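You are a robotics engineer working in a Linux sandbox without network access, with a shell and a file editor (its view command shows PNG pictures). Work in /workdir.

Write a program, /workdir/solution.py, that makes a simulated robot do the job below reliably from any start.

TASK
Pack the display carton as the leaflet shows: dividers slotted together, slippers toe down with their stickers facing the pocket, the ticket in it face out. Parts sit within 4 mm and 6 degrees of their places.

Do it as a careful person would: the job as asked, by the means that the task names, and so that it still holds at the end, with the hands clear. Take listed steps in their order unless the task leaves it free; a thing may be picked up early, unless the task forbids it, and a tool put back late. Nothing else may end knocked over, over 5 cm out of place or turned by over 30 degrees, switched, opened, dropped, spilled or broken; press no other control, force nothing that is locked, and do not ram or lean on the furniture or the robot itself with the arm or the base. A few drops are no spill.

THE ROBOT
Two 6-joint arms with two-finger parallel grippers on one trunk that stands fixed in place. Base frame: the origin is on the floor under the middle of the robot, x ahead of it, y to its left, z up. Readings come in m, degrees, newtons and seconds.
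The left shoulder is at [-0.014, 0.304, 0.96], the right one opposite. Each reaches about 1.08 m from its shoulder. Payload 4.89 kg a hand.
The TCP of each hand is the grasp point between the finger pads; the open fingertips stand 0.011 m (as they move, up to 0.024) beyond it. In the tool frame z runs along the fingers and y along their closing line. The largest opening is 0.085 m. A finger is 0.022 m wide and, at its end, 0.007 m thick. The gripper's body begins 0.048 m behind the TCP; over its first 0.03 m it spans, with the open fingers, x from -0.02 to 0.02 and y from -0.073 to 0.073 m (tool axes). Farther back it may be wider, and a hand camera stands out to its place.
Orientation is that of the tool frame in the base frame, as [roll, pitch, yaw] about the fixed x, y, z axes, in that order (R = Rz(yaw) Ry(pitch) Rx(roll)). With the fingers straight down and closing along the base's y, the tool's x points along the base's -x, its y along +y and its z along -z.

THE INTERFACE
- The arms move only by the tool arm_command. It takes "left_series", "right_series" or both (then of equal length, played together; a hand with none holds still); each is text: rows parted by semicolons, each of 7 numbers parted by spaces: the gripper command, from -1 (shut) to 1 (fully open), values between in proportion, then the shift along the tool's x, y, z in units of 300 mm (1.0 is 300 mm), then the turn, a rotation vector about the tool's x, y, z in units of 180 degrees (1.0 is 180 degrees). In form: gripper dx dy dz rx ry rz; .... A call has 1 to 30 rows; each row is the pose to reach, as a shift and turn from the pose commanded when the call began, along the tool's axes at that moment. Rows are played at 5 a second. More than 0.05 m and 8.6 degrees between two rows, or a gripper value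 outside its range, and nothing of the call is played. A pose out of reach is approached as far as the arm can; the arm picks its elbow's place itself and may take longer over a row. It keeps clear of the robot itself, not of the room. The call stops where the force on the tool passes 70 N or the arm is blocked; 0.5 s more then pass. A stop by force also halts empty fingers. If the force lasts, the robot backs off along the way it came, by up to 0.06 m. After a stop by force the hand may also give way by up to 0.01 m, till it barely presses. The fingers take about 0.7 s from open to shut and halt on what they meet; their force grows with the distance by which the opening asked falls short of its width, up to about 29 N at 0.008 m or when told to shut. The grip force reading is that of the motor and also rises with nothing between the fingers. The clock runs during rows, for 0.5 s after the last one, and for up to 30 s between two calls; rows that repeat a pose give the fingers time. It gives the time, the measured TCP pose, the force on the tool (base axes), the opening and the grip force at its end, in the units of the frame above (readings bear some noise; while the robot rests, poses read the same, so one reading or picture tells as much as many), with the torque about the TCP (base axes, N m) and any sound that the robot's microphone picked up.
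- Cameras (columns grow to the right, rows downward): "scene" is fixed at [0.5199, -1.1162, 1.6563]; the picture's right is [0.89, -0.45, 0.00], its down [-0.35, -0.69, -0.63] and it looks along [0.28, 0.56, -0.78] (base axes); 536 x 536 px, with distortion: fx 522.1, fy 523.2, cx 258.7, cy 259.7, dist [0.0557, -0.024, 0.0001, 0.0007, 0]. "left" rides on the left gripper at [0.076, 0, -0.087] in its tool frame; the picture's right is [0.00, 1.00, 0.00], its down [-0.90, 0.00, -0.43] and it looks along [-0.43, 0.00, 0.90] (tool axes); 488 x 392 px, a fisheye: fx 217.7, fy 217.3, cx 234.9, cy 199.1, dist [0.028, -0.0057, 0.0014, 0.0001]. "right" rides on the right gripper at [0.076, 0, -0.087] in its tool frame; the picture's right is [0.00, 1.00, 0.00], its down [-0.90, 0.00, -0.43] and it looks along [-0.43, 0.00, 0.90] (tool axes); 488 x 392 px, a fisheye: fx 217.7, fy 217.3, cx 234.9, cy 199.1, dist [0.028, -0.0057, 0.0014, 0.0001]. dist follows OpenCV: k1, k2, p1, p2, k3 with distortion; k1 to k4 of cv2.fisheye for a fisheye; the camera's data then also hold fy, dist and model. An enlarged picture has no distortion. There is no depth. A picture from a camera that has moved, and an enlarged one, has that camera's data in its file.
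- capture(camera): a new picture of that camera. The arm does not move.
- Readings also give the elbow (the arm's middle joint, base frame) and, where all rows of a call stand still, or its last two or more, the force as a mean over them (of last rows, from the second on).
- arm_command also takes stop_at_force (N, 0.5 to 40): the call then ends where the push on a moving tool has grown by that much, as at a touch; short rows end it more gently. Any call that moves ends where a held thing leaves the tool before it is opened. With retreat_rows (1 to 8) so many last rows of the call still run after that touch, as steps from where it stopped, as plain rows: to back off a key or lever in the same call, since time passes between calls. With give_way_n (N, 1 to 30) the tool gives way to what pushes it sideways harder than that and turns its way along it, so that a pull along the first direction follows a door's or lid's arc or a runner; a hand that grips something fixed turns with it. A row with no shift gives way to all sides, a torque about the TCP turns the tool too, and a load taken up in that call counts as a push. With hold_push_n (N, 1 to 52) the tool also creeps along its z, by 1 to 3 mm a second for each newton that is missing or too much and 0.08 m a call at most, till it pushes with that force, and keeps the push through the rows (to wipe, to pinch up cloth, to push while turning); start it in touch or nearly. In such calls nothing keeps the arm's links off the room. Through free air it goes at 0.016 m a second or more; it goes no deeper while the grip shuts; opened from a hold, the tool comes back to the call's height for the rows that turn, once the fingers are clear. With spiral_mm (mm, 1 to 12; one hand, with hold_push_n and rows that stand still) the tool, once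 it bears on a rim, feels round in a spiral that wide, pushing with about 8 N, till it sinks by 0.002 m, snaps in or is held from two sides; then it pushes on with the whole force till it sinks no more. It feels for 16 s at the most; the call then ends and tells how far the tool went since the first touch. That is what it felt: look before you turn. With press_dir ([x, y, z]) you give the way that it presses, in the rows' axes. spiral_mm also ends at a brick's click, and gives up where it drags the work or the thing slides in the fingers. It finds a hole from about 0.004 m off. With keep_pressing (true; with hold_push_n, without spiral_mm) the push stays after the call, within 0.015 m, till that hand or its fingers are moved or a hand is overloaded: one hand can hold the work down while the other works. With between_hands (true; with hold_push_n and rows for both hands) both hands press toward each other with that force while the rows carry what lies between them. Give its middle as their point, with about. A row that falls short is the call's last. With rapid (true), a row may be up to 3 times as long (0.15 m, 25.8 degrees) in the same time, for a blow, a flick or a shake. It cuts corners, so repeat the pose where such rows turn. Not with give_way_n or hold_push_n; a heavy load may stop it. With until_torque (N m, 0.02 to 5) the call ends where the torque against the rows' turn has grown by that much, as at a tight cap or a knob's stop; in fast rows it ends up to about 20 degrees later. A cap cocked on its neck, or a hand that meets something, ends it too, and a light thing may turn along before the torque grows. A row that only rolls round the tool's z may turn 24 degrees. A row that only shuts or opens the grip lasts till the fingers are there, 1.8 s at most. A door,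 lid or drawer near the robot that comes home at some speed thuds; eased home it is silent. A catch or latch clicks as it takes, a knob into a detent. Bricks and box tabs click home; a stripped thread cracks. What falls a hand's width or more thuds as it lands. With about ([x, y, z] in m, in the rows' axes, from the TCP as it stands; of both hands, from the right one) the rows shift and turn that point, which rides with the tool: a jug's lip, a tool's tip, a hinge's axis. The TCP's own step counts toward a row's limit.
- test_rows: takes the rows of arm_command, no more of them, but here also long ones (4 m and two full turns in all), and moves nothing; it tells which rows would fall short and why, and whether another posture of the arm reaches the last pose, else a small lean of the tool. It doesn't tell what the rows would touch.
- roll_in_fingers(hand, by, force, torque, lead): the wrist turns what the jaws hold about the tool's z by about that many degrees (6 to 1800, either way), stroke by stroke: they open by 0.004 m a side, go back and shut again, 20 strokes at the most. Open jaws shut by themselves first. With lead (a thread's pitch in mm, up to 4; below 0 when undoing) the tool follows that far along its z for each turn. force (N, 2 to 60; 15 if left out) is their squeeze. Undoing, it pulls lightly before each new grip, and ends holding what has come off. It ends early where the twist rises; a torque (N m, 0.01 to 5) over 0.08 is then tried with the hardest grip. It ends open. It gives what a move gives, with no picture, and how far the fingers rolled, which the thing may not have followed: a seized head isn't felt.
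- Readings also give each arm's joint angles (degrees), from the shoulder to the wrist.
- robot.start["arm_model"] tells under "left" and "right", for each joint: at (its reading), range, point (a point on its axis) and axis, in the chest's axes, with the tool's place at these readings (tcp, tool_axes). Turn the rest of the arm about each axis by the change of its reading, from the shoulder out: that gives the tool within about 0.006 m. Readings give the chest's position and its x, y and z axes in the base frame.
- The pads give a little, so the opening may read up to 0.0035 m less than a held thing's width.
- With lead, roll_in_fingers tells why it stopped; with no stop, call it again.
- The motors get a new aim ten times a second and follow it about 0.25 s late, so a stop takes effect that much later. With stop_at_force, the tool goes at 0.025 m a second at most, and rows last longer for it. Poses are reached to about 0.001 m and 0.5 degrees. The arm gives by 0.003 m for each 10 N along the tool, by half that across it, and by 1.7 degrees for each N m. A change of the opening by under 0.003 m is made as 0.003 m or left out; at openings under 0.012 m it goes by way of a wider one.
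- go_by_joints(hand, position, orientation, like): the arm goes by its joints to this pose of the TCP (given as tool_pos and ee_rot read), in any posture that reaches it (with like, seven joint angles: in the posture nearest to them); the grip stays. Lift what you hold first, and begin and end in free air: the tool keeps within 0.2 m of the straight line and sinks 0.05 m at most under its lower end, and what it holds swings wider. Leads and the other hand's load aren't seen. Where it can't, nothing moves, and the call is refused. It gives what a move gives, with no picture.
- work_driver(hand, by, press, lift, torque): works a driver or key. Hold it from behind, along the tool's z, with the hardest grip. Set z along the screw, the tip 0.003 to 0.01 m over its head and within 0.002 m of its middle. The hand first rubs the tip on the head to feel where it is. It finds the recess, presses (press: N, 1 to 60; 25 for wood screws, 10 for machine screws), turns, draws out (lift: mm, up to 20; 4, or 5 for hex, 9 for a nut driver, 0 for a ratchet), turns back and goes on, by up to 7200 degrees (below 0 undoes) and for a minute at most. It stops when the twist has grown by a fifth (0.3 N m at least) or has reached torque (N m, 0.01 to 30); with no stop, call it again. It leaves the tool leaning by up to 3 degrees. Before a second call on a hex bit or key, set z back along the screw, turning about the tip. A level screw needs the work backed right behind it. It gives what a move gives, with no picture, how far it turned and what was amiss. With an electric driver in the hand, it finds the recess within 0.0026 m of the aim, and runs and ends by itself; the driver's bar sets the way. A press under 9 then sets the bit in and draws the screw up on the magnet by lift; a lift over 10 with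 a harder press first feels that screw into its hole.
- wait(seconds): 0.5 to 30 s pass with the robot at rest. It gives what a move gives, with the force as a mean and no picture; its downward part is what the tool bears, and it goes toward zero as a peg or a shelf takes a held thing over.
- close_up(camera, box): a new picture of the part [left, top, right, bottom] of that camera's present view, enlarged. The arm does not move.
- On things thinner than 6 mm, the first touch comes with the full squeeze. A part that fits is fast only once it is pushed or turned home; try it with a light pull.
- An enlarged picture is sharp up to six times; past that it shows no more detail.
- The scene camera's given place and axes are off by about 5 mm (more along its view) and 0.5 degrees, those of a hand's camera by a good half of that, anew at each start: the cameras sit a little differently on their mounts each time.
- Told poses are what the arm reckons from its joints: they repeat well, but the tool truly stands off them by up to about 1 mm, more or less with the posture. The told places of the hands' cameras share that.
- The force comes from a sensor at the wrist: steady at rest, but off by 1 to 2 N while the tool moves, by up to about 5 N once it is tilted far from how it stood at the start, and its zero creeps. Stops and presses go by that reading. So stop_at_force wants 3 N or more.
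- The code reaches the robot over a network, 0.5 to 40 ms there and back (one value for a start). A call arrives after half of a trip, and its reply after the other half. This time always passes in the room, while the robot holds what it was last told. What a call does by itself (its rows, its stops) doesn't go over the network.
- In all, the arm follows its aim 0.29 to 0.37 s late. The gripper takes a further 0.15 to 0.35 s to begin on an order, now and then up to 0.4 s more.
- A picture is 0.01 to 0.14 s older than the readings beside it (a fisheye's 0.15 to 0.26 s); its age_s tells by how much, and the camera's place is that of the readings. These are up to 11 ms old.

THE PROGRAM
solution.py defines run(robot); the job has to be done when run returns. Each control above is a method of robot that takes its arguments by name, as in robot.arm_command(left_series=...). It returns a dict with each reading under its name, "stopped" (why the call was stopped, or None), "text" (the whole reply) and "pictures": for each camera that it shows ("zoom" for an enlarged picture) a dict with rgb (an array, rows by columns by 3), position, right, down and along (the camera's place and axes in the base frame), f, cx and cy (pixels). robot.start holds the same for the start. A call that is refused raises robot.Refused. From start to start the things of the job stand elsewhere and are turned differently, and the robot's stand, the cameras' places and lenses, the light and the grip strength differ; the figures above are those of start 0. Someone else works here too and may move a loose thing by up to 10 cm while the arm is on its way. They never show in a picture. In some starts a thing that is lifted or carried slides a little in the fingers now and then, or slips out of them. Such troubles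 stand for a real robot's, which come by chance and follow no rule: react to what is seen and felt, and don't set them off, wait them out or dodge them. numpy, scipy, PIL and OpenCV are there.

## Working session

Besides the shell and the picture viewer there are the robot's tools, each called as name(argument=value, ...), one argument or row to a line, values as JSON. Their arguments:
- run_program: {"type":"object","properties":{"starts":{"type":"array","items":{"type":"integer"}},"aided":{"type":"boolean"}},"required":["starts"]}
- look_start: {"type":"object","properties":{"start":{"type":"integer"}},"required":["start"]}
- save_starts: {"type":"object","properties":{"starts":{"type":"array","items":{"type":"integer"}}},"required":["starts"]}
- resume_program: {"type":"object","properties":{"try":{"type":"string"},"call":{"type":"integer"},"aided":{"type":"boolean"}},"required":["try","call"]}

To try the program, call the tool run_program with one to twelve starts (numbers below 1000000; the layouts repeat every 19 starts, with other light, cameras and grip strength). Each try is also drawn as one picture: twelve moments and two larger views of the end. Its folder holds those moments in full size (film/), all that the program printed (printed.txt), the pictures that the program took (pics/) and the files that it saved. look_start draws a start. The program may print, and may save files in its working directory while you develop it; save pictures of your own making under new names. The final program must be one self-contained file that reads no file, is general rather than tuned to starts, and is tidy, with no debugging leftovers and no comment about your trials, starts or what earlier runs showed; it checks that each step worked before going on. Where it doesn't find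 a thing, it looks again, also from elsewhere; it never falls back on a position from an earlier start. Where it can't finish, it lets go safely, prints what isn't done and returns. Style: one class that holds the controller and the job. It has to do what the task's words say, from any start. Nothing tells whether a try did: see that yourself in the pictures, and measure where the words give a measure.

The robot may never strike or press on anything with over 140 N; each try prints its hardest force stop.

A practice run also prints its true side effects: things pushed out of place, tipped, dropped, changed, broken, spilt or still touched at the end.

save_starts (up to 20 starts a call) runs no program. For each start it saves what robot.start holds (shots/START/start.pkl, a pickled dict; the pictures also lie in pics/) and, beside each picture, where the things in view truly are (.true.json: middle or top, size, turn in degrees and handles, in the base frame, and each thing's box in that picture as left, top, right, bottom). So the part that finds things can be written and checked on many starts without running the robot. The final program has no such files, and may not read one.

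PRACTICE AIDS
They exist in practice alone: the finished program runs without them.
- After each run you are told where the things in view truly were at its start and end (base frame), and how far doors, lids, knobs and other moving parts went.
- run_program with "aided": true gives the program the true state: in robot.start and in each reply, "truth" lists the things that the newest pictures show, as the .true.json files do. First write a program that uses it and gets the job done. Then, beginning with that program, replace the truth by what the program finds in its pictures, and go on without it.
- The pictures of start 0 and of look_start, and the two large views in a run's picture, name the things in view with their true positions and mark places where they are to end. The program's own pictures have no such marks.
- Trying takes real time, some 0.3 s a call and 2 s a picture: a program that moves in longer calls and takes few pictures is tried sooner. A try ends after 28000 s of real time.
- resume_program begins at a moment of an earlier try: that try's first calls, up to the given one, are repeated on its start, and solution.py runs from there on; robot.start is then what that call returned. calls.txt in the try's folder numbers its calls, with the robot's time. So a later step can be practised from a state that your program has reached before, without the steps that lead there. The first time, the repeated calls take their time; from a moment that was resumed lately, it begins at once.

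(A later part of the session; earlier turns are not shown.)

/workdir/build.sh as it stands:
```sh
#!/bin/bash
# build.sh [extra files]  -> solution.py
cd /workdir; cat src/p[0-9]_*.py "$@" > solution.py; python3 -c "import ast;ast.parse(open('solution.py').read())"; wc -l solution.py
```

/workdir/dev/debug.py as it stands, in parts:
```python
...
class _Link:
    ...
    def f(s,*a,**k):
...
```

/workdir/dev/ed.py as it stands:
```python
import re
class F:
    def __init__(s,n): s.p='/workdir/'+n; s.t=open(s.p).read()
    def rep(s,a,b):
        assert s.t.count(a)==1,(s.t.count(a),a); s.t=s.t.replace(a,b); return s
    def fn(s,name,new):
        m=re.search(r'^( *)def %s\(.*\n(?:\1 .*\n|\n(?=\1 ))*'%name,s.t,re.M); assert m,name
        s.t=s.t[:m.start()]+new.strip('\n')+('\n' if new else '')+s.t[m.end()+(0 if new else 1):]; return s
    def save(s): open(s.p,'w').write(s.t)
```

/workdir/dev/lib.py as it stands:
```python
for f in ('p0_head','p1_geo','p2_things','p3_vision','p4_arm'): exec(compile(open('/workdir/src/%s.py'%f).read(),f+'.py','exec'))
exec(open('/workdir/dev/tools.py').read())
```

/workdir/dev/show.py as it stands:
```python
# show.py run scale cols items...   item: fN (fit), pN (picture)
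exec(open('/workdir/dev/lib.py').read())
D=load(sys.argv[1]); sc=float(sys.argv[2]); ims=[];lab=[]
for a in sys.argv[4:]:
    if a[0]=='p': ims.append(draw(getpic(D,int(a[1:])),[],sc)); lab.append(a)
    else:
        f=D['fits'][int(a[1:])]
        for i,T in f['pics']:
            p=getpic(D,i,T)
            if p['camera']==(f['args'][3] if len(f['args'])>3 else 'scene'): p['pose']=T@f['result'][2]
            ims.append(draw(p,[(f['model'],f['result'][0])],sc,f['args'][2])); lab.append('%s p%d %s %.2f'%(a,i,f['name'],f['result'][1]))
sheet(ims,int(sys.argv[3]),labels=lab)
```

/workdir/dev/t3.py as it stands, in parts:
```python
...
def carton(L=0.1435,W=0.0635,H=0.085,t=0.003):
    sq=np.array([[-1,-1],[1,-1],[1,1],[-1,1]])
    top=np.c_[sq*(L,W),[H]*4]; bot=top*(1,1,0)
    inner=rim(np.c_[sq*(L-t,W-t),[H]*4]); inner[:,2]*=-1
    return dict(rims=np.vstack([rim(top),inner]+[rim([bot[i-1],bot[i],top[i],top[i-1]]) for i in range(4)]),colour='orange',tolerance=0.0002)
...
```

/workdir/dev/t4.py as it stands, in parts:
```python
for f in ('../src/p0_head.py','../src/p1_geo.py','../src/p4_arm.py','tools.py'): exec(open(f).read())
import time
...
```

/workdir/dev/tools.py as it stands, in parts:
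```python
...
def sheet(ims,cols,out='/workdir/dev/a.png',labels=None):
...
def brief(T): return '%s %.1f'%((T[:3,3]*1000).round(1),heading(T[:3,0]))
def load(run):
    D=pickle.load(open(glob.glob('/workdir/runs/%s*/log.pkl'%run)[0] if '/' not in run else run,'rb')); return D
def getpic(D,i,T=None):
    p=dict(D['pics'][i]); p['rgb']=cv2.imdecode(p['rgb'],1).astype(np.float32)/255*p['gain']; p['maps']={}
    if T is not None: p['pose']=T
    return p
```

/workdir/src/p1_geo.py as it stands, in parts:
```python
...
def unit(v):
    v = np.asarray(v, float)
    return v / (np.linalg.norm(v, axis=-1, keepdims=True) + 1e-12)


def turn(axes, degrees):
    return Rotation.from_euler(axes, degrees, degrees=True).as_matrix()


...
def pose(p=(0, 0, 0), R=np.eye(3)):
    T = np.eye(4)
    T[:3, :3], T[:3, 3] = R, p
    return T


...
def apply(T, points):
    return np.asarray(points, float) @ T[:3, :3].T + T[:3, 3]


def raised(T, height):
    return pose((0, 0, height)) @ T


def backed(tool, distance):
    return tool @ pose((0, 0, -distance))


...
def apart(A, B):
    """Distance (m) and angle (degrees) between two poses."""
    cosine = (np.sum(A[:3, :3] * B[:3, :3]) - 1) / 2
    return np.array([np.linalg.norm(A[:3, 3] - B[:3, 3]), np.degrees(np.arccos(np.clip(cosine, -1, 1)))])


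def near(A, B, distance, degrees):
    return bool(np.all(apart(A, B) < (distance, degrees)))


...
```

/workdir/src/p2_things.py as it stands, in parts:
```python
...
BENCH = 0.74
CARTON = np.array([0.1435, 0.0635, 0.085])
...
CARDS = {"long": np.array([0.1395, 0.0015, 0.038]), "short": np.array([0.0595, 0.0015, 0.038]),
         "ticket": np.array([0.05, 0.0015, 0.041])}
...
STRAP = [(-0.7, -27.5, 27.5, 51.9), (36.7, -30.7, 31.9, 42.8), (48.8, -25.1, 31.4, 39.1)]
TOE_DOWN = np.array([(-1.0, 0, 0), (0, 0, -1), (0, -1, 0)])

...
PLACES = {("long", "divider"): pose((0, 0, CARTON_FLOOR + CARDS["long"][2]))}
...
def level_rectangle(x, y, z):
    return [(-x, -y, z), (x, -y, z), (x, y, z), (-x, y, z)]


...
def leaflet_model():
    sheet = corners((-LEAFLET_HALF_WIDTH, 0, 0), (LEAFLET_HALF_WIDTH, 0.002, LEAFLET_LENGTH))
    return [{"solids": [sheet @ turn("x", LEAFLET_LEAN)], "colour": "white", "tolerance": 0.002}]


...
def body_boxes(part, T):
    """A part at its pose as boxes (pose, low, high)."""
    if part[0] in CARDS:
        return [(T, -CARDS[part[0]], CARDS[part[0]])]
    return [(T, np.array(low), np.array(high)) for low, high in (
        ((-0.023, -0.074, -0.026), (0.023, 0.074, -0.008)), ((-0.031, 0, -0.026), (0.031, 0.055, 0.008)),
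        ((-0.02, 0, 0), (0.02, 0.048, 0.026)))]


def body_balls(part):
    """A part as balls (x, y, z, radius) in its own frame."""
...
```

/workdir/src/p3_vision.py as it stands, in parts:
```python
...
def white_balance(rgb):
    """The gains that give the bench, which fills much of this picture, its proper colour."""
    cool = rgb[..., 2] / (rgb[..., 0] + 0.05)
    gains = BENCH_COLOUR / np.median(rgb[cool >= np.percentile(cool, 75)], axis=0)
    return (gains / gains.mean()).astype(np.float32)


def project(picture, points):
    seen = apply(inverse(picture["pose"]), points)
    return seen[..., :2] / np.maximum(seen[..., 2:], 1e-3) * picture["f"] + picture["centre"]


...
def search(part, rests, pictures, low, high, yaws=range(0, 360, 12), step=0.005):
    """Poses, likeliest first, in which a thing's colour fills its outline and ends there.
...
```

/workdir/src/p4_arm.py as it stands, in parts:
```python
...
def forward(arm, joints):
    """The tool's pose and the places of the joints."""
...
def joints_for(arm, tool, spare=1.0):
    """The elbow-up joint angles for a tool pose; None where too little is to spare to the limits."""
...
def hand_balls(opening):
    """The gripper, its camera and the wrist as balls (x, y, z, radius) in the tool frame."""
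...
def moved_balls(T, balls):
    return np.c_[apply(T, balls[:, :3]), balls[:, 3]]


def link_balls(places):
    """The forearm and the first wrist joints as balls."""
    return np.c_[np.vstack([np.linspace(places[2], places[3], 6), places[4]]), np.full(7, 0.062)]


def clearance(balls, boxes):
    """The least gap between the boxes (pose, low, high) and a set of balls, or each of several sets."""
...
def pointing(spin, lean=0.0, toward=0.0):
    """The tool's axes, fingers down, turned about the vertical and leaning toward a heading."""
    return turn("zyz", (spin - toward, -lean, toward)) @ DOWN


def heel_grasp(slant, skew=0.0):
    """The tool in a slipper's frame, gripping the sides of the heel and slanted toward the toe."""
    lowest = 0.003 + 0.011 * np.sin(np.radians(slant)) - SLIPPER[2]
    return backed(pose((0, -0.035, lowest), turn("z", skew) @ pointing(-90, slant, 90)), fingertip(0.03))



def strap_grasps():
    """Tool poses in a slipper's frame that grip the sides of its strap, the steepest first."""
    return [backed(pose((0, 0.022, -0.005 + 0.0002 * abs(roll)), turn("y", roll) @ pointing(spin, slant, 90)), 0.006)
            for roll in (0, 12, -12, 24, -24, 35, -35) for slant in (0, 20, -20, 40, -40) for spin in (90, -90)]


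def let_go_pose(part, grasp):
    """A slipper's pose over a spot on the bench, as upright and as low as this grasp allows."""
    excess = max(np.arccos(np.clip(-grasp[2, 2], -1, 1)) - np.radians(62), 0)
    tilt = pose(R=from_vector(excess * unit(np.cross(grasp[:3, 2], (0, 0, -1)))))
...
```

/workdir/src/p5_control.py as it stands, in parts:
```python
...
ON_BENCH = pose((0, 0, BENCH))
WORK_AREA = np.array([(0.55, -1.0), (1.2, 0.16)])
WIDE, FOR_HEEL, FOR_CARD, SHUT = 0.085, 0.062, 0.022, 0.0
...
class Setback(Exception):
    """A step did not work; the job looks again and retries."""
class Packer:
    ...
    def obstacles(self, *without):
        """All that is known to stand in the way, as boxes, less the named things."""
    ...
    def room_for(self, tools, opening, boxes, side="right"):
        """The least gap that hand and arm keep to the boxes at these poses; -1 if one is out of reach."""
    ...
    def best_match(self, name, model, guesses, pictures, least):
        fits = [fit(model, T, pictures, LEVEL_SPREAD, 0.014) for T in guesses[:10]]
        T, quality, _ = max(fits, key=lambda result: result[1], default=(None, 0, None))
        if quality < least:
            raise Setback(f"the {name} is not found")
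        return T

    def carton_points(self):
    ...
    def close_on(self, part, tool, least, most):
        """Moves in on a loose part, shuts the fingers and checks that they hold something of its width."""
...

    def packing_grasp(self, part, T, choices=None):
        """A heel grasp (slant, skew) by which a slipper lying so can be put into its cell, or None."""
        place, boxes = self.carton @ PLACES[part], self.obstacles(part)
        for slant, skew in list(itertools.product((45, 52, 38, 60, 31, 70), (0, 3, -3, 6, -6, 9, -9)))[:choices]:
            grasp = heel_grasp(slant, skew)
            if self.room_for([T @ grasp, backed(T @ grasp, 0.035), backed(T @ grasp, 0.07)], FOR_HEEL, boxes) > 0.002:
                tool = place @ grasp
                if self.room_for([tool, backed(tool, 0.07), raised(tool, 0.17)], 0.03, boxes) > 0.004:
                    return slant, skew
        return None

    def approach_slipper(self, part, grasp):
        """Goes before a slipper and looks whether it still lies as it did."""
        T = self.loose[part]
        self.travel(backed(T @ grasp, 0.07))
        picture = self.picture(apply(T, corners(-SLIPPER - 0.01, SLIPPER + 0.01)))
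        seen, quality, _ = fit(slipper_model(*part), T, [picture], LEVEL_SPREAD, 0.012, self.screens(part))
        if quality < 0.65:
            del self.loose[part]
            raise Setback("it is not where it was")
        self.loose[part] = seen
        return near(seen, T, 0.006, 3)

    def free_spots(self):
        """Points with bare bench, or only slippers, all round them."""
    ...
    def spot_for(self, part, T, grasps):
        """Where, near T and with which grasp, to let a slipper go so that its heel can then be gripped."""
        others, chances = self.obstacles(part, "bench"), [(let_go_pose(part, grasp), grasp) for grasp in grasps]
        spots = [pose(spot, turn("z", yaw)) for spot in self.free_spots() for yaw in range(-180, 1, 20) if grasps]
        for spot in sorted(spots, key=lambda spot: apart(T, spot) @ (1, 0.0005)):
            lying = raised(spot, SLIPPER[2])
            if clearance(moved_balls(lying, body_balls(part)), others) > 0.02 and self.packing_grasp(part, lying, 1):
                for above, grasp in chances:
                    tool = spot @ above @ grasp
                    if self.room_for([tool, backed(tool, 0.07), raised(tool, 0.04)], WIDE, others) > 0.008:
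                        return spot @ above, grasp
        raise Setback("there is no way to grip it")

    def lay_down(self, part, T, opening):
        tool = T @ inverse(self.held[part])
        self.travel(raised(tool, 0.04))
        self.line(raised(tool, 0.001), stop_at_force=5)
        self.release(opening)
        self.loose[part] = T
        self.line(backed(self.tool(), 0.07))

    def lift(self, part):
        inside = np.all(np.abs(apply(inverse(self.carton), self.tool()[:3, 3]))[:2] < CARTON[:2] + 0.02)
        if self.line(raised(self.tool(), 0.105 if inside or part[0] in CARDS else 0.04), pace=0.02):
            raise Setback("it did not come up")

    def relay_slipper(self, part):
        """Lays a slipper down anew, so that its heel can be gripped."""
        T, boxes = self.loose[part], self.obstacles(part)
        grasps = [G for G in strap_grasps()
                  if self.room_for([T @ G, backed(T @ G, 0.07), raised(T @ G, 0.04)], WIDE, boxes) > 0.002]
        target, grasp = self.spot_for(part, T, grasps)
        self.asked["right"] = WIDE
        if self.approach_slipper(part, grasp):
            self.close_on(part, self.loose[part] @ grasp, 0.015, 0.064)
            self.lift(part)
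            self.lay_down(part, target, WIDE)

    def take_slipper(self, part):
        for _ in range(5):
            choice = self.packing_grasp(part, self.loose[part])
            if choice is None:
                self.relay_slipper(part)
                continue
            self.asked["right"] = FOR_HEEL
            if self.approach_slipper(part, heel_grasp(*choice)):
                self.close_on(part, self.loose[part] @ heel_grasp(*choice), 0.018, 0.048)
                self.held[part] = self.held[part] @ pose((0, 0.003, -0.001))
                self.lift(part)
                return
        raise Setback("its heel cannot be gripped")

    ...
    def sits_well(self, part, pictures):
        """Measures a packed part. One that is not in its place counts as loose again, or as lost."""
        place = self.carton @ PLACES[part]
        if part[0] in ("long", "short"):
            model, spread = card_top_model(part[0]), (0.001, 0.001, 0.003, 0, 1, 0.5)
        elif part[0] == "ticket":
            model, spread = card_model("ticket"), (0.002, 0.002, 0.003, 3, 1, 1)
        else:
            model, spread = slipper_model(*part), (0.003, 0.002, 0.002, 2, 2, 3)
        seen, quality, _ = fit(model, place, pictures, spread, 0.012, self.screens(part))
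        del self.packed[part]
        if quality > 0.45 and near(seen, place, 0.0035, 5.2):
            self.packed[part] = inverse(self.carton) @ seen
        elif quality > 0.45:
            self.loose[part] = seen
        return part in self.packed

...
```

```bash
cd /workdir && cat > dev/off.py <<'E'
exec(open('/workdir/dev/lib.py').read())
exec(compile(open('/workdir/src/p5_control.py').read(),'p5_control.py','exec'))
class _R: pass
def packer(run,call=10**9):
    D=load(run); r=_R(); r.start=D['start']; p=Packer(r)
    c,state,ov=([s for s in D['states'] if s[0]<=call] or D['states'][:1])[-1]
    p.__dict__.update(pickle.loads(state)); p.overview=[getpic(D,i,T) for i,T in ov]; p.D=D
    return p
def why(p,tool,opening,*without):
    j=joints_for(p.arms['right'],tool)
    if j is None: return 'reach'
    names=['bench','unseen','leaflet','rack','carton',*p.packed,*p.loose]; B=np.vstack([moved_balls(tool,hand_balls(opening)),link_balls(forward(p.arms['right'],j)[1])])
    g=[(clearance(B[:,None],p.obstacles(*[m for m in names if m!=n])),n) for n in names if n not in without]
    c,n=min(g,key=lambda a:a[0].min()); return '%s b%d %.1f'%(n,c.argmin(),c.min()*1000)
E
cat > dev/q.py <<'E'
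exec(open('/workdir/dev/off.py').read())
p=packer('019',102); part=('left','blue'); T=p.loose[part]
for s in (45,60,70):
    G=heel_grasp(s); print(s,[why(p,backed(T@G,b),FOR_HEEL,part) for b in (0,0.035,0.07)],why(p,raised(T@G,0.17),0.03,part),why(p,T@G,0.03,part))
part=('left','yellow'); T=p.loose[part]; print(brief(T),brief(p.leaflet))
for s in (31,45,60):
    G=heel_grasp(s); print(s,[why(p,backed(T@G,b),FOR_HEEL,part) for b in (0,0.035,0.07)])
print([why(p,T@G,WIDE,part) for G in strap_grasps()[::2]])
print(len(p.free_spots()))
E
python3 dev/q.py; python3 dev/show.py 019 0.8 3 f21; grep -E "calibrate q|follow_carton q" runs/019_start1/out.txt | head -12 | cut -c1-130;  grep -h PLACED runs/019*/out.txt | head -4
```

```text
45 ["('left', 'green') b9 -1.4", "('left', 'green') b8 14.1", "('left', 'green') b8 43.6"] ('left', 'green') b10 125.7 ('left', 'green') b12 7.5
60 ["('left', 'green') b9 -1.7", "('left', 'green') b8 5.7", "('left', 'green') b8 37.8"] ('left', 'green') b10 127.7 ('left', 'green') b13 4.6
70 ["('left', 'green') b12 -5.3", "('left', 'green') b8 0.8", "('left', 'green') b8 35.5"] ('left', 'green') b10 129.1 ('left', 'green') b13 -0.2
[1014.9  -43.   765.7] -148.2 [1032.5 -415.3  740.1] -91.2
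31 ['reach', 'reach', 'reach']
45 ['reach', 'reach', 'reach']
60 ['reach', 'reach', 'reach']
['reach', 'reach', 'reach', 'reach', 'reach', 'reach', 'reach', 'reach', 'reach', 'reach', 'reach', 'reach', 'reach', 'reach', 'reach', 'reach', 'reach', 'reach', 'reach', 'reach', 'reach', 'reach', 'reach', 'reach', 'reach', 'bench b8 -3.7', 'bench b10 -5.7', 'reach', 'reach', 'reach', 'reach', 'reach', 'reach', 'reach', 'reach']
129
   28 c14   fit 21 calibrate q 0.72 [-1.7 -1.4  0.   0.   0.  -0.3] cam [ 1.1 -1.3 -1.4 -0.1 -0.   0.3] [4, 5, 6]
   37 c19   fit 38 calibrate q 0.86 [0. 0. 0. 0. 0. 0.] cam [ 0.3  4.3 -6.6 -0.3  1.1 -0.1] [9]
   58 c26   fit 137 follow_carton q 0.98 [-0.7 -0.3  0.1  0.   0.  -0. ] cam [-0.9 -0.2  0.   0.   0.   0. ] [10, 11]
   68 c32   fit 138 follow_carton q 0.95 [ 0.2  0.5 -0.6  0.   0.  -0.2] cam [-0.7 -0.5  0.   0.   0.   0. ] [12, 13]
   82 c39   fit 141 follow_carton q 0.96 [ 0.8 -0.8 -0.2  0.   0.   0.1] cam [-0.7 -0.3  0.   0.   0.   0. ] [14, 15]
   92 c45   fit 142 follow_carton q 0.93 [ 0.1  0.1 -0.5  0.   0.  -0. ] cam [-0.8 -0.5  0.   0.   0.   0. ] [16, 17]
  107 c52   fit 145 follow_carton q 0.96 [-0.1 -0.2 -0.3  0.   0.  -0. ] cam [-0.6 -0.5  0.   0.   0.   0. ] [18, 19]
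  117 c58   fit 146 follow_carton q 0.95 [ 0.5  0.2 -0.5  0.   0.   0. ] cam [-0.7 -0.6  0.   0.   0.   0. ] [20, 21]
  132 c65   fit 149 follow_carton q 0.98 [-0.4 -0.1 -1.   0.   0.  -0. ] cam [-1.1 -0.5  0.   0.   0.   0. ] [22, 23]
  142 c71   fit 150 follow_carton q 0.98 [ 0.2  0.4 -0.8  0.   0.   0. ] cam [-0.8 -0.4  0.   0.   0.   0. ] [24, 25]
  163 c80   fit 154 follow_carton q 0.89 [ 0.9  0.7 -0.4  0.   0.   0. ] cam [ 0.4 -0.5  0.   0.   0.   0. ] [27, 28]
  174 c86   fit 155 follow_carton q 0.89 [-0.9  0.6 -1.2  0.   0.  -0. ] cam [-0.2 -0.9  0.   0.   0.   0. ] [30, 31]
   68 c32 PLACED ('long', 'divider') [ 0.   0.2 -0.8 -0.   0.1 -0.1] 
   92 c45 PLACED ('short', 'divider 1') [-0.4  0.1 -2.3 -0.1 -0.   0. ] 
  117 c58 PLACED ('short', 'divider 2') [-0.1  0.2 -2.   0.2 -0.  -0.1] 
  142 c71 PLACED ('short', 'divider 3') [-0.1  0.1 -1.1  0.2  0.   0.1] 
```

View /workdir/dev/a.png

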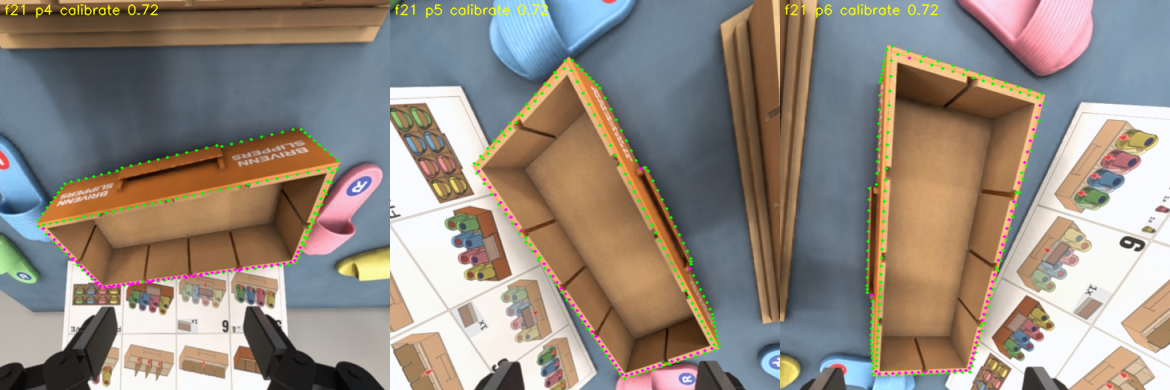

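```bash
cd /workdir && cat > dev/q.py <<'E'
exec(open('/workdir/dev/lib.py').read())
ims=[]
for run in ('019','017','016_start2'):
    D=load(run); f=D['fits'][21]; T=f['result'][0]
    p=getpic(D,f['pics'][2][0],f['pics'][2][1]@f['result'][2])
    print(run,brief(T),p['f'],p['pose'][:3,3])
    for pt in ((0.03,0.0635,0.085),(0.1435,0.03,0.085),(0.1,-0.0635,0.085),(-0.1435,-0.03,0.085)):
        u,v=project(p,apply(T,pt)).round().astype(int); q=dict(p); q['rgb']=p['rgb'][v-14:v+14,u-14:u+14]; 
        im=(np.clip(cv2.resize(q['rgb'],None,fx=9,fy=9,interpolation=cv2.INTER_NEAREST),0,1)*255).astype(np.uint8)
        for ins in (0,0.003,0.007):
            px=(project(p,apply(T,level_rectangle(*(CARTON-(ins,ins,0)))))-(u-14,v-14)+0.5)*9
            cv2.polylines(im,[px.astype(np.int32)],True,(0,255,0),1)
        ims.append(im)
sheet(ims,4)
E
python3 dev/q.py
```

```text
019 [ 903.5 -428.2  737.5] -78.9 321.6 [ 0.81 -0.38  1.07]
017 [ 915.6 -486.3  740.4] -76.0 317.5 [ 0.82 -0.43  1.07]
016_start2 [ 909.6 -448.4  740.5] -90.5 322.2 [ 0.82 -0.4   1.07]
```

View /workdir/dev/a.png

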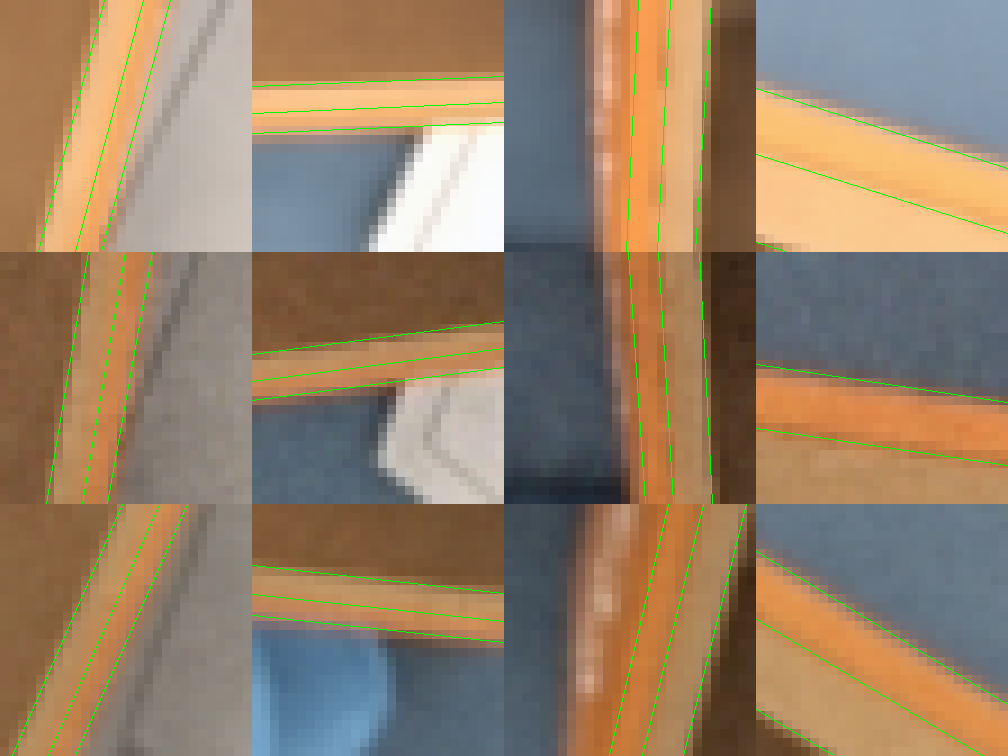

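```bash
cd /workdir && cat > dev/q.py <<'E'
exec(open('/workdir/dev/ed.py').read())
F('src/p2_things.py').rep('''        ((-0.023, -0.074, -0.026), (0.023, 0.074, -0.008)), ((-0.031, 0, -0.026), (0.031, 0.055, 0.008)),
        ((-0.02, 0, 0), (0.02, 0.048, 0.026)))]''','''        ((-0.015, -0.074, -0.026), (0.015, 0, -0.009)), ((-0.0225, -0.064, -0.026), (0.0225, 0.074, -0.009)),
        ((-0.031, 0, -0.026), (0.031, 0.055, 0.008)), ((-0.02, 0, 0), (0.02, 0.048, 0.026)))]''').save()
F('src/p4_arm.py').fn('strap_grasps','''
def strap_grasps():
    """Tool poses in a slipper's frame that grip its strap: by the sides, or else by the ends."""
    across = [pose((0, 0.022, -0.005 + 0.0003 * abs(roll)), turn("y", roll) @ pointing(spin, slant, 90))
              for roll in (0, 12, -12, 22, -22) for slant in (0, 20, -20, 40, -40) for spin in (90, -90)]
    along = [pose((0, 0.024, 0.01), pointing(spin, lean))
             for lean in (0, 20, -20, 35, -35, 50, -50) for spin in (0, 180)]
    return [backed(grasp, 0.006) for grasp in across + along]
''').save()
F('src/p5_control.py').rep('''            raise Setback(f"the {name} is not found")
        return T
''','''            raise Setback(f"the {name} is not found")
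        return raised(T, BENCH - T[2, 3])
''').fn('packing_grasp','''
    def packing_grasp(self, part, T, choices=None):
        """A heel grasp by which a slipper lying so can be put into its cell, or None."""
        place, boxes = self.carton @ PLACES[part], self.obstacles(part)
        for slant, skew in list(itertools.product((45, 52, 38, 60, 31, 70), (0, 3, -3, 6, -6, 9, -9)))[:choices]:
            grasp = heel_grasp(slant, skew)
            way = [backed(T @ grasp, distance) for distance in (0, 0.035, 0.07)]
            if near(T, place, 0.012, 12) or self.room_for(way, FOR_HEEL, boxes) > 0.002:
                tool = place @ grasp
                if self.room_for([tool, backed(tool, 0.07), raised(tool, 0.17)], 0.03, boxes) > 0.002:
                    return grasp
        return None
''').fn('take_slipper','''
    def take_slipper(self, part):
        for _ in range(5):
            grasp = self.packing_grasp(part, self.loose[part])
            if grasp is None:
                self.relay_slipper(part)
            elif self.approach_slipper(part, grasp, FOR_HEEL):
                self.close_on(part, self.loose[part] @ grasp, 0.018, 0.048)
                self.held[part] = self.held[part] @ pose((0, 0.003, -0.001))
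                self.lift(part)
                return
        raise Setback("its heel cannot be gripped")
''').rep('''    def approach_slipper(self, part, grasp):
        """Goes before a slipper and looks whether it still lies as it did."""
        T = self.loose[part]
''','''    def approach_slipper(self, part, grasp, opening):
        """Goes before a slipper and looks whether it still lies as it did."""
        T, self.asked["right"] = self.loose[part], opening
''').rep('''        self.asked["right"] = WIDE
        if self.approach_slipper(part, grasp):''','''        if self.approach_slipper(part, grasp, WIDE):''').rep("(0.003, 0.002, 0.002, 2, 2, 3)","(0.003, 0.001, 0.001, 2, 2, 3)").save()
E
python3 dev/q.py; cat > dev/plan.py <<'E'
exec(open('/workdir/dev/off.py').read())
p=packer('019',102)
p.free_spots=lambda: np.array([(x,y,BENCH) for x in np.arange(0.69,0.93,0.03) for y in np.arange(-0.78,0.0,0.03)])
def tp(t): return pose(t['centre'],turn('z',t['yaw']))
for s in map(int,sys.argv[1:]) if sys.argv[1:] else range(19):
    tr={}
    for fn in glob.glob('/workdir/shots/%d/**/*.true.json'%s,recursive=True):
        J=json.load(open(fn)); J=J if isinstance(J,list) else [v for v in J.values() if isinstance(v,list)][0]
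        for t in J: tr[t['name']]=t
    c=tr['display carton']; p.carton=tp(c)@pose((0,0.004,0)); p.carton[2,3]=BENCH
    if c['yaw']>0: p.carton=p.carton@pose(R=turn('z',180))
    l=tr['long divider']; p.rack=pose((l['centre'][0]-0.045,l['centre'][1],BENCH),turn('z',-90))
    cache='/workdir/shots/%d/leaf.npy'%s
    if not os.path.exists(cache):
        sh=pickle.load(open('/workdir/shots/%d/start.pkl'%s,'rb'))['pictures']['scene']; sc=mk(sh); sc['rgb']*=white_balance(sc['rgb'][100:,100:]); sc['camera']='x'
        g=search(leaflet_model()[0],[ON_BENCH],[sc],*WORK_AREA,range(-122,-57,4),0.01); np.save(cache,p.best_match('l',leaflet_model(),g,[sc],0))
    p.leaflet=np.load(cache)
    p.packed={k:T for k,T in PLACES.items() if k[0] in('long','short')}; p.held={}
    p.loose={tuple(n.split()[:2]):tp(t) for n,t in tr.items() if 'slipper' in n}; p.loose['ticket','card']=tp(tr['size ticket'])
    out=[];t0=time.time()
    for part in PLACES:
        if part[0] in CARDS or part not in p.loose: continue
        T=p.loose[part]; G=p.packing_grasp(part,T)
        if G is not None: out.append('%.0f'%np.degrees(np.arccos(-G[2,2])))
        else:
            boxes=p.obstacles(part); A=strap_grasps()
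            gs=[G for G in A if p.room_for([T@G,backed(T@G,0.07),raised(T@G,0.04)],WIDE,boxes)>0.002]
            try: tg,G=p.spot_for(part,T,gs); out.append('r%d'%[i for i,a in enumerate(A) if a is G][0])
            except Setback: out.append('FAIL(%s %d)'%(brief(T),len(gs)))
        del p.loose[part]; p.packed[part]=PLACES[part]
    print(s,*out,'%.0fs'%(time.time()-t0))
E
python3 dev/plan.py
```

```text
Traceback (most recent call last):
  File "/workdir/dev/plan.py", line 28, in <module>
    try: tg,G=p.spot_for(part,T,gs); out.append('r%d'%[i for i,a in enumerate(A) if a is G][0])
              ~~~~~~~~~~^^^^^^^^^^^
  File "p5_control.py", line 327, in spot_for
ValueError: The truth value of an array with more than one element is ambiguous. Use a.any() or a.all()
```

```bash
cd /workdir && cat > dev/q.py <<'E'
exec(open('/workdir/dev/ed.py').read())
F('src/p5_control.py').rep('''            if clearance(moved_balls(lying, body_balls(part)), others) > 0.02 and self.packing_grasp(part, lying, 1):
''','''            if (clearance(moved_balls(lying, body_balls(part)), others) > 0.02
                    and self.packing_grasp(part, lying, 1) is not None):
''').save()
E
python3 dev/q.py; python3 dev/plan.py
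```

```text
0 38 45 45 r45 45 r0 45 45 1s
1 45 45 38 r58 45 45 31 r24 1s
2 45 45 45 45 45 r20 45 45 0s
3 45 38 31 45 45 r11 45 r8 1s
4 r0 45 45 45 45 45 45 r10 0s
5 45 45 45 r44 45 45 45 r34 0s
6 45 38 45 r30 45 45 45 45 0s
7 r0 45 r1 r41 45 45 45 FAIL([1062. -788.  766.] -159.0 0) 1s
8 45 45 45 r30 45 45 45 45 0s
9 31 45 45 45 45 r1 45 45 0s
10 r0 45 45 r32 45 38 45 r56 0s
11 31 r2 45 r40 45 r52 45 r20 1s
12 45 45 r31 r20 45 r30 38 r20 1s
13 r10 45 45 r19 45 45 45 45 1s
14 45 45 r0 45 45 45 45 45 0s
15 45 r0 r0 45 45 45 45 45 0s
16 45 45 45 45 45 r0 45 45 0s
17 r0 45 45 r14 45 45 45 45 0s
18 45 38 45 r20 45 45 45 45 0s
```

```bash
cd /workdir && cat > dev/q.py <<'E'
exec(open('/workdir/dev/ed.py').read())
F('src/p2_things.py').rep('''TOE_DOWN =''','''# Where a slipper can be held (y, z) and along which of its axes the fingers then close, the surest first.
HOLDS = [(0.022, -0.002, 0), (0.024, 0.013, 1), (-0.045, -0.008, 0), (0.022, -0.003, 2), (-0.045, -0.016, 2)]
TOE_DOWN =''').save()
F('src/p4_arm.py').fn('strap_grasps','''
def any_grasps(T):
    """Tool poses, in its own frame, that grip a slipper at T from above, the surest first."""
    found = []
    ways = [(0, 0), *itertools.product((12, 24, 36, 48, 58, 66), range(0, 360, 15))]
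    for (rank, (y, z, axis)), (lean, toward) in itertools.product(enumerate(HOLDS), ways):
        along = pointing(0, lean, toward)[:, 2] @ T[:3, :3]
        if abs(along[axis]) < 0.42:
            across = unit(np.eye(3)[axis] - along[axis] * along)
            for side, short in itertools.product((across, -across), (0.003, 0.009, 0.015)):
                grasp = backed(pose((0, y, z), np.c_[np.cross(side, along), side, along]), short)
                found.append((0.4 * min(rank, 2) + 7 * along[axis] ** 2 + along[2] + 30 * short, grasp))
    return [grasp for _, grasp in sorted(found, key=lambda item: item[0])]
''').save()
F('src/p5_control.py').fn('relay_slipper','''
    def open_grasps(self, part):
        """The surest of the grasps for which there is room round a loose slipper."""
        T, boxes = self.loose[part], self.obstacles(part)
        itself = body_boxes(part, np.eye(4))
        return list(itertools.islice((
            G for G in any_grasps(T) if self.room_for([T @ G], 0.035, boxes) > 0.001
            and self.room_for([T @ G, backed(T @ G, 0.07), raised(T @ G, 0.04)], WIDE, boxes) > 0.002
            and clearance(moved_balls(G, hand_balls(WIDE)), itself) > -0.002), 80))

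    def relay_slipper(self, part):
        """Lays a slipper down anew, so that its heel can be gripped."""
        target, grasp = self.spot_for(part, self.loose[part], self.open_grasps(part))
        if self.approach_slipper(part, grasp, WIDE):
            self.close_on(part, self.loose[part] @ grasp, 0.004, 0.066)
            self.lift(part)
            self.lay_down(part, target, WIDE)
''').save()
F('dev/plan.py').rep("""            boxes=p.obstacles(part); A=strap_grasps()
            gs=[G for G in A if p.room_for([T@G,backed(T@G,0.07),raised(T@G,0.04)],WIDE,boxes)>0.002]
""","            gs=p.open_grasps(part)\n").rep("'r%d'%[i for i,a in enumerate(A) if a is G][0]","'r(%s%d,%.0f,%.0f,%dmm)'%('xyz'[np.abs(G[:3,1]).argmax()],G[1,3]*1000,np.degrees(np.arccos(np.abs(G[:3,1]).max()-1e-9)),np.degrees(np.arccos(-G[2,2]*.99999)),apart(T,tg)[0]*1000)").save()
E
python3 dev/q.py; python3 dev/plan.py;  ./build.sh dev/debug.py
```

```text
0 38 45 45 r(y24,12,24,66mm) 45 r(x22,0,0,18mm) 45 45 1s
1 45 45 38 r(y23,1,36,85mm) 45 45 31 r(y24,9,36,73mm) 1s
2 45 45 45 45 45 r(y23,1,12,14mm) 45 45 1s
3 45 38 31 45 45 r(x22,0,0,12mm) 45 r(y27,21,36,141mm) 2s
4 r(x22,0,0,6mm) 45 45 45 45 45 45 r(y24,1,12,22mm) 1s
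5 45 45 45 r(y24,2,36,58mm) 45 45 45 r(x25,9,24,106mm) 2s
6 45 38 45 r(y24,0,24,46mm) 45 45 45 45 1s
7 r(x22,0,0,12mm) 45 r(x22,0,0,9mm) r(y24,4,12,53mm) 45 45 45 r(x-51,22,36,132mm) 2s
8 45 45 45 r(y24,0,24,58mm) 45 45 45 45 1s
9 31 45 45 45 45 r(x22,0,0,41mm) 45 45 1s
10 r(x22,0,0,10mm) 45 45 r(y23,3,24,55mm) 45 38 45 r(y23,0,24,76mm) 2s
11 31 r(x21,1,12,19mm) 45 r(y23,3,24,35mm) 45 r(x20,9,12,28mm) 45 r(x21,5,12,10mm) 2s
12 45 45 r(y24,0,0,48mm) r(x21,8,12,14mm) 45 r(y24,0,0,47mm) 38 r(x22,7,12,85mm) 2s
13 r(x22,0,0,43mm) 45 45 r(y29,23,36,138mm) 45 45 45 45 1s
14 45 45 r(x22,0,0,18mm) 45 45 45 45 45 0s
15 45 r(x22,0,0,23mm) r(x22,0,0,25mm) 45 45 45 45 45 1s
16 45 45 45 45 45 r(x22,0,0,12mm) 45 45 1s
17 r(x22,0,0,35mm) 45 45 r(y24,19,36,75mm) 45 45 45 45 1s
18 45 38 45 r(y23,0,12,32mm) 45 45 45 45 0s
1261 solution.py
```

run_program(
  starts=[1],
  aided=true,
)

```text
start 1: the program ran to its end; ended at 500 s after 241 calls; force stops 0; side effects: none; picture: runs/020_start1/film.png
truly, at the start (base frame, m): display carton middle [0.899, -0.427, 0.782], turned -79.0 degrees; long divider middle [0.738, -0.42, 0.786], turned -90.0 degrees; size ticket middle [0.648, -0.497, 0.789], turned -90.0 degrees; short divider middle [0.693, -0.343, 0.786], turned -90.0 degrees; short divider middle [0.693, -0.497, 0.786], turned -90.0 degrees; short divider middle [0.648, -0.343, 0.786], turned -90.0 degrees; left yellow toddler slipper middle [1.015, -0.041, 0.766], turned -149.0 degrees; right yellow toddler slipper middle [0.708, -0.653, 0.766], turned -91.0 degrees; left pink toddler slipper middle [0.783, -0.775, 0.766], turned -133.0 degrees; right pink toddler slipper middle [0.922, -0.199, 0.766], turned -91.0 degrees; left blue toddler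 slipper middle [0.882, -0.636, 0.766], turned -93.0 degrees; right blue toddler slipper middle [0.708, -0.173, 0.766], turned 45.0 degrees; left green toddler slipper middle [0.755, 0.023, 0.766], turned -61.0 degrees; right green toddler slipper middle [0.998, -0.751, 0.766], turned 89.0 degrees; hinge pin middle [0.679, 0.16, 0.757], turned -90.0 degrees; cartridge fuse middle [0.675, 0.234, 0.759], turned -90.0 degrees
truly, at the end (base frame, m): display carton middle [0.9, -0.429, 0.782], turned -79.0 degrees; long divider middle [0.904, -0.428, 0.782], turned -79.0 degrees; size ticket middle [0.84, -0.442, 0.801], turned -79.0 degrees; short divider middle [0.904, -0.428, 0.782], turned 11.0 degrees; short divider middle [0.891, -0.36, 0.782], turned 11.0 degrees; short divider middle [0.919, -0.495, 0.782], turned 11.0 degrees; left yellow toddler slipper middle [0.912, -0.324, 0.819], turned 102.0 degrees; right yellow toddler slipper middle [0.854, -0.33, 0.819], turned 102.0 degrees; left pink toddler slipper middle [0.925, -0.391, 0.82], turned 101.0 degrees; right pink toddler slipper middle [0.868, -0.399, 0.82], turned 102.0 degrees; left blue toddler slipper middle [0.94, -0.457, 0.82], turned 102.0 degrees; right blue toddler slipper middle [0.881, -0.465, 0.819], turned 101.0 degrees; left green toddler slipper middle [0.953, -0.525, 0.82], turned 103.0 degrees; right green toddler slipper middle [0.896, -0.533, 0.82], turned 102.0 degrees; insulating bar middle [0.74, 0.49, 0.765], turned -90.0 degrees
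The carton is packed.
```

```bash
cd /workdir; python3 dev/sum.py 020 | head -40; grep -h PLACED runs/020*/out.txt | grep -v divider | tail -9| cut -c1-100; grep -A3 "0.004 0.066" runs/020*/out.txt | grep opening
```

```text
== 020_start1 495 c240 empty_hand
   409 c196 MOVED right green [0.998, -0.751, 0.766] 89.0 -> [1.006, -0.751, 0.767] 93.0 1 [0.74, 0.794] tool [0.97, -0.75, 0.78]
   placed Ld 0.8/0 Sd 0.2/0 Sd 0.4/0 Sd 0.4/0 Lg 1.7/2 Lb 1.3/2 Lp 2.3/2 Ly 1.7/5 Ry 2.8/1 Rp 1.8/2 Rb 2.1/1 Rg 1.3/1 Tc 1.9/1
calibrate median 0.80 0.72@1:21 0.88@1:38
measure_held median 0.97 0.80@1:189 0.81@1:158 0.91@1:163 0.94@1:169 0.94@1:179
follow_carton median 0.94 0.86@1:165 0.87@1:213 0.88@1:173 0.88@1:198 0.89@1:155
sits_well median 0.91 0.70@1:205 0.71@1:207 0.72@1:182 0.72@1:220 0.73@1:187
approach_slipper median 0.99 0.95@1:167 0.97@1:162 0.98@1:157 0.98@1:178 0.98@1:188
first placements 8 mean [ 2.2 -0.2  0.  -0.2 -1.   0.1] sd [0.5 0.4 0.2 0.4 0.6 0.5] x [1.4 1.5 1.9 2.3 2.5 2.7 2.8]
  495 c240 PLACED ('left', 'green') [ 1.7  0.1 -0.  -0.7 -1.3  0.8] 
  495 c240 PLACED ('left', 'blue') [ 1.2  0.6 -0.  -0.9 -1.5 -0.1] 
  495 c240 PLACED ('left', 'pink') [ 2.2 -0.5 -0.2  0.7 -1.4 -0.4] 
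  495 c240 PLACED ('left', 'yellow') [-1.7 -0.2 -0.3  0.   4.8  0.2] 
  495 c240 PLACED ('right', 'yellow') [-2.7 -0.8 -0.2 -0.1 -0.5 -0.1] 
  495 c240 PLACED ('right', 'pink') [-1.7 -0.5 -0.1  0.2  1.5  0.8] 
  495 c240 PLACED ('right', 'blue') [-1.9 -0.7 -0.4 -0.6 -0.8  0. ] 
  495 c240 PLACED ('right', 'green') [-1.3  0.2 -0.1 -0.8  0.5  0.8] 
  495 c240 PLACED ('ticket', 'card') [ 1.1  0.2  1.5 -0.5 -0.1 -0.6] 
  254 c121   opening 37.6 16.6
  411 c196   opening 41.6 15.0
```

```bash
cd /workdir && ls runs/020_start1 runs/020_start1/film | head -40; du -sh runs; df -h /workdir | tail -1; grep "PLACED ('left', 'yellow')" -B1 runs/020_start1/out.txt | cut -c1-120; python3 dev/show.py 020 1.2 2 f217
```

```text
runs/020_start1:
calls.txt
film
film.png
log.pkl
out.txt
pics
printed.txt
solution.py

runs/020_start1/film:
00_0s.png
01_28s.png
02_59s.png
03_87s.png
04_112s.png
05_135s.png
06_177s.png
07_210s.png
08_270s.png
09_345s.png
10_409s.png
11_500s.png
933M	runs
/dev/vda        252G  2.4G   79G   3% /
  300 c142   fit 172 sits_well q 0.85 [-2.8  0.3  0.1  0.8 -0.1  0.1] cam [-0.4 -0.7  0.   0.   0.   0. ] [49, 50]
  300 c142 PLACED ('left', 'yellow') [ 2.8 -0.1 -0.3 -0.8 -0.1  0.1] 
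--
  302 c145   fit 177 sits_well q 0.87 [-2.2  0.4  0.2 -0.2 -0.  -0.1] cam [0. 0. 0. 0. 0. 0.] [51, 52]
  302 c145 PLACED ('left', 'yellow') [ 2.2 -0.2 -0.4  0.2  0.1  0. ] 
--
  468 c223   fit 204 sits_well q 0.92 [ 2.5  0.3  0.3  0.2 -0.2 -5.2] cam [0. 0. 0. 0. 0. 0.] [79, 80]
  468 c223 PLACED ('left', 'yellow') [-2.5 -0.3 -0.3 -0.2  5.2  0.2] 
--
  495 c240   fit 217 sits_well q 0.85 [ 1.7  0.3  0.2 -0.  -0.2 -4.8] cam [0. 0. 0. 0. 0. 0.] [85, 86]
  495 c240 PLACED ('left', 'yellow') [-1.7 -0.2 -0.3  0.   4.8  0.2] 
```

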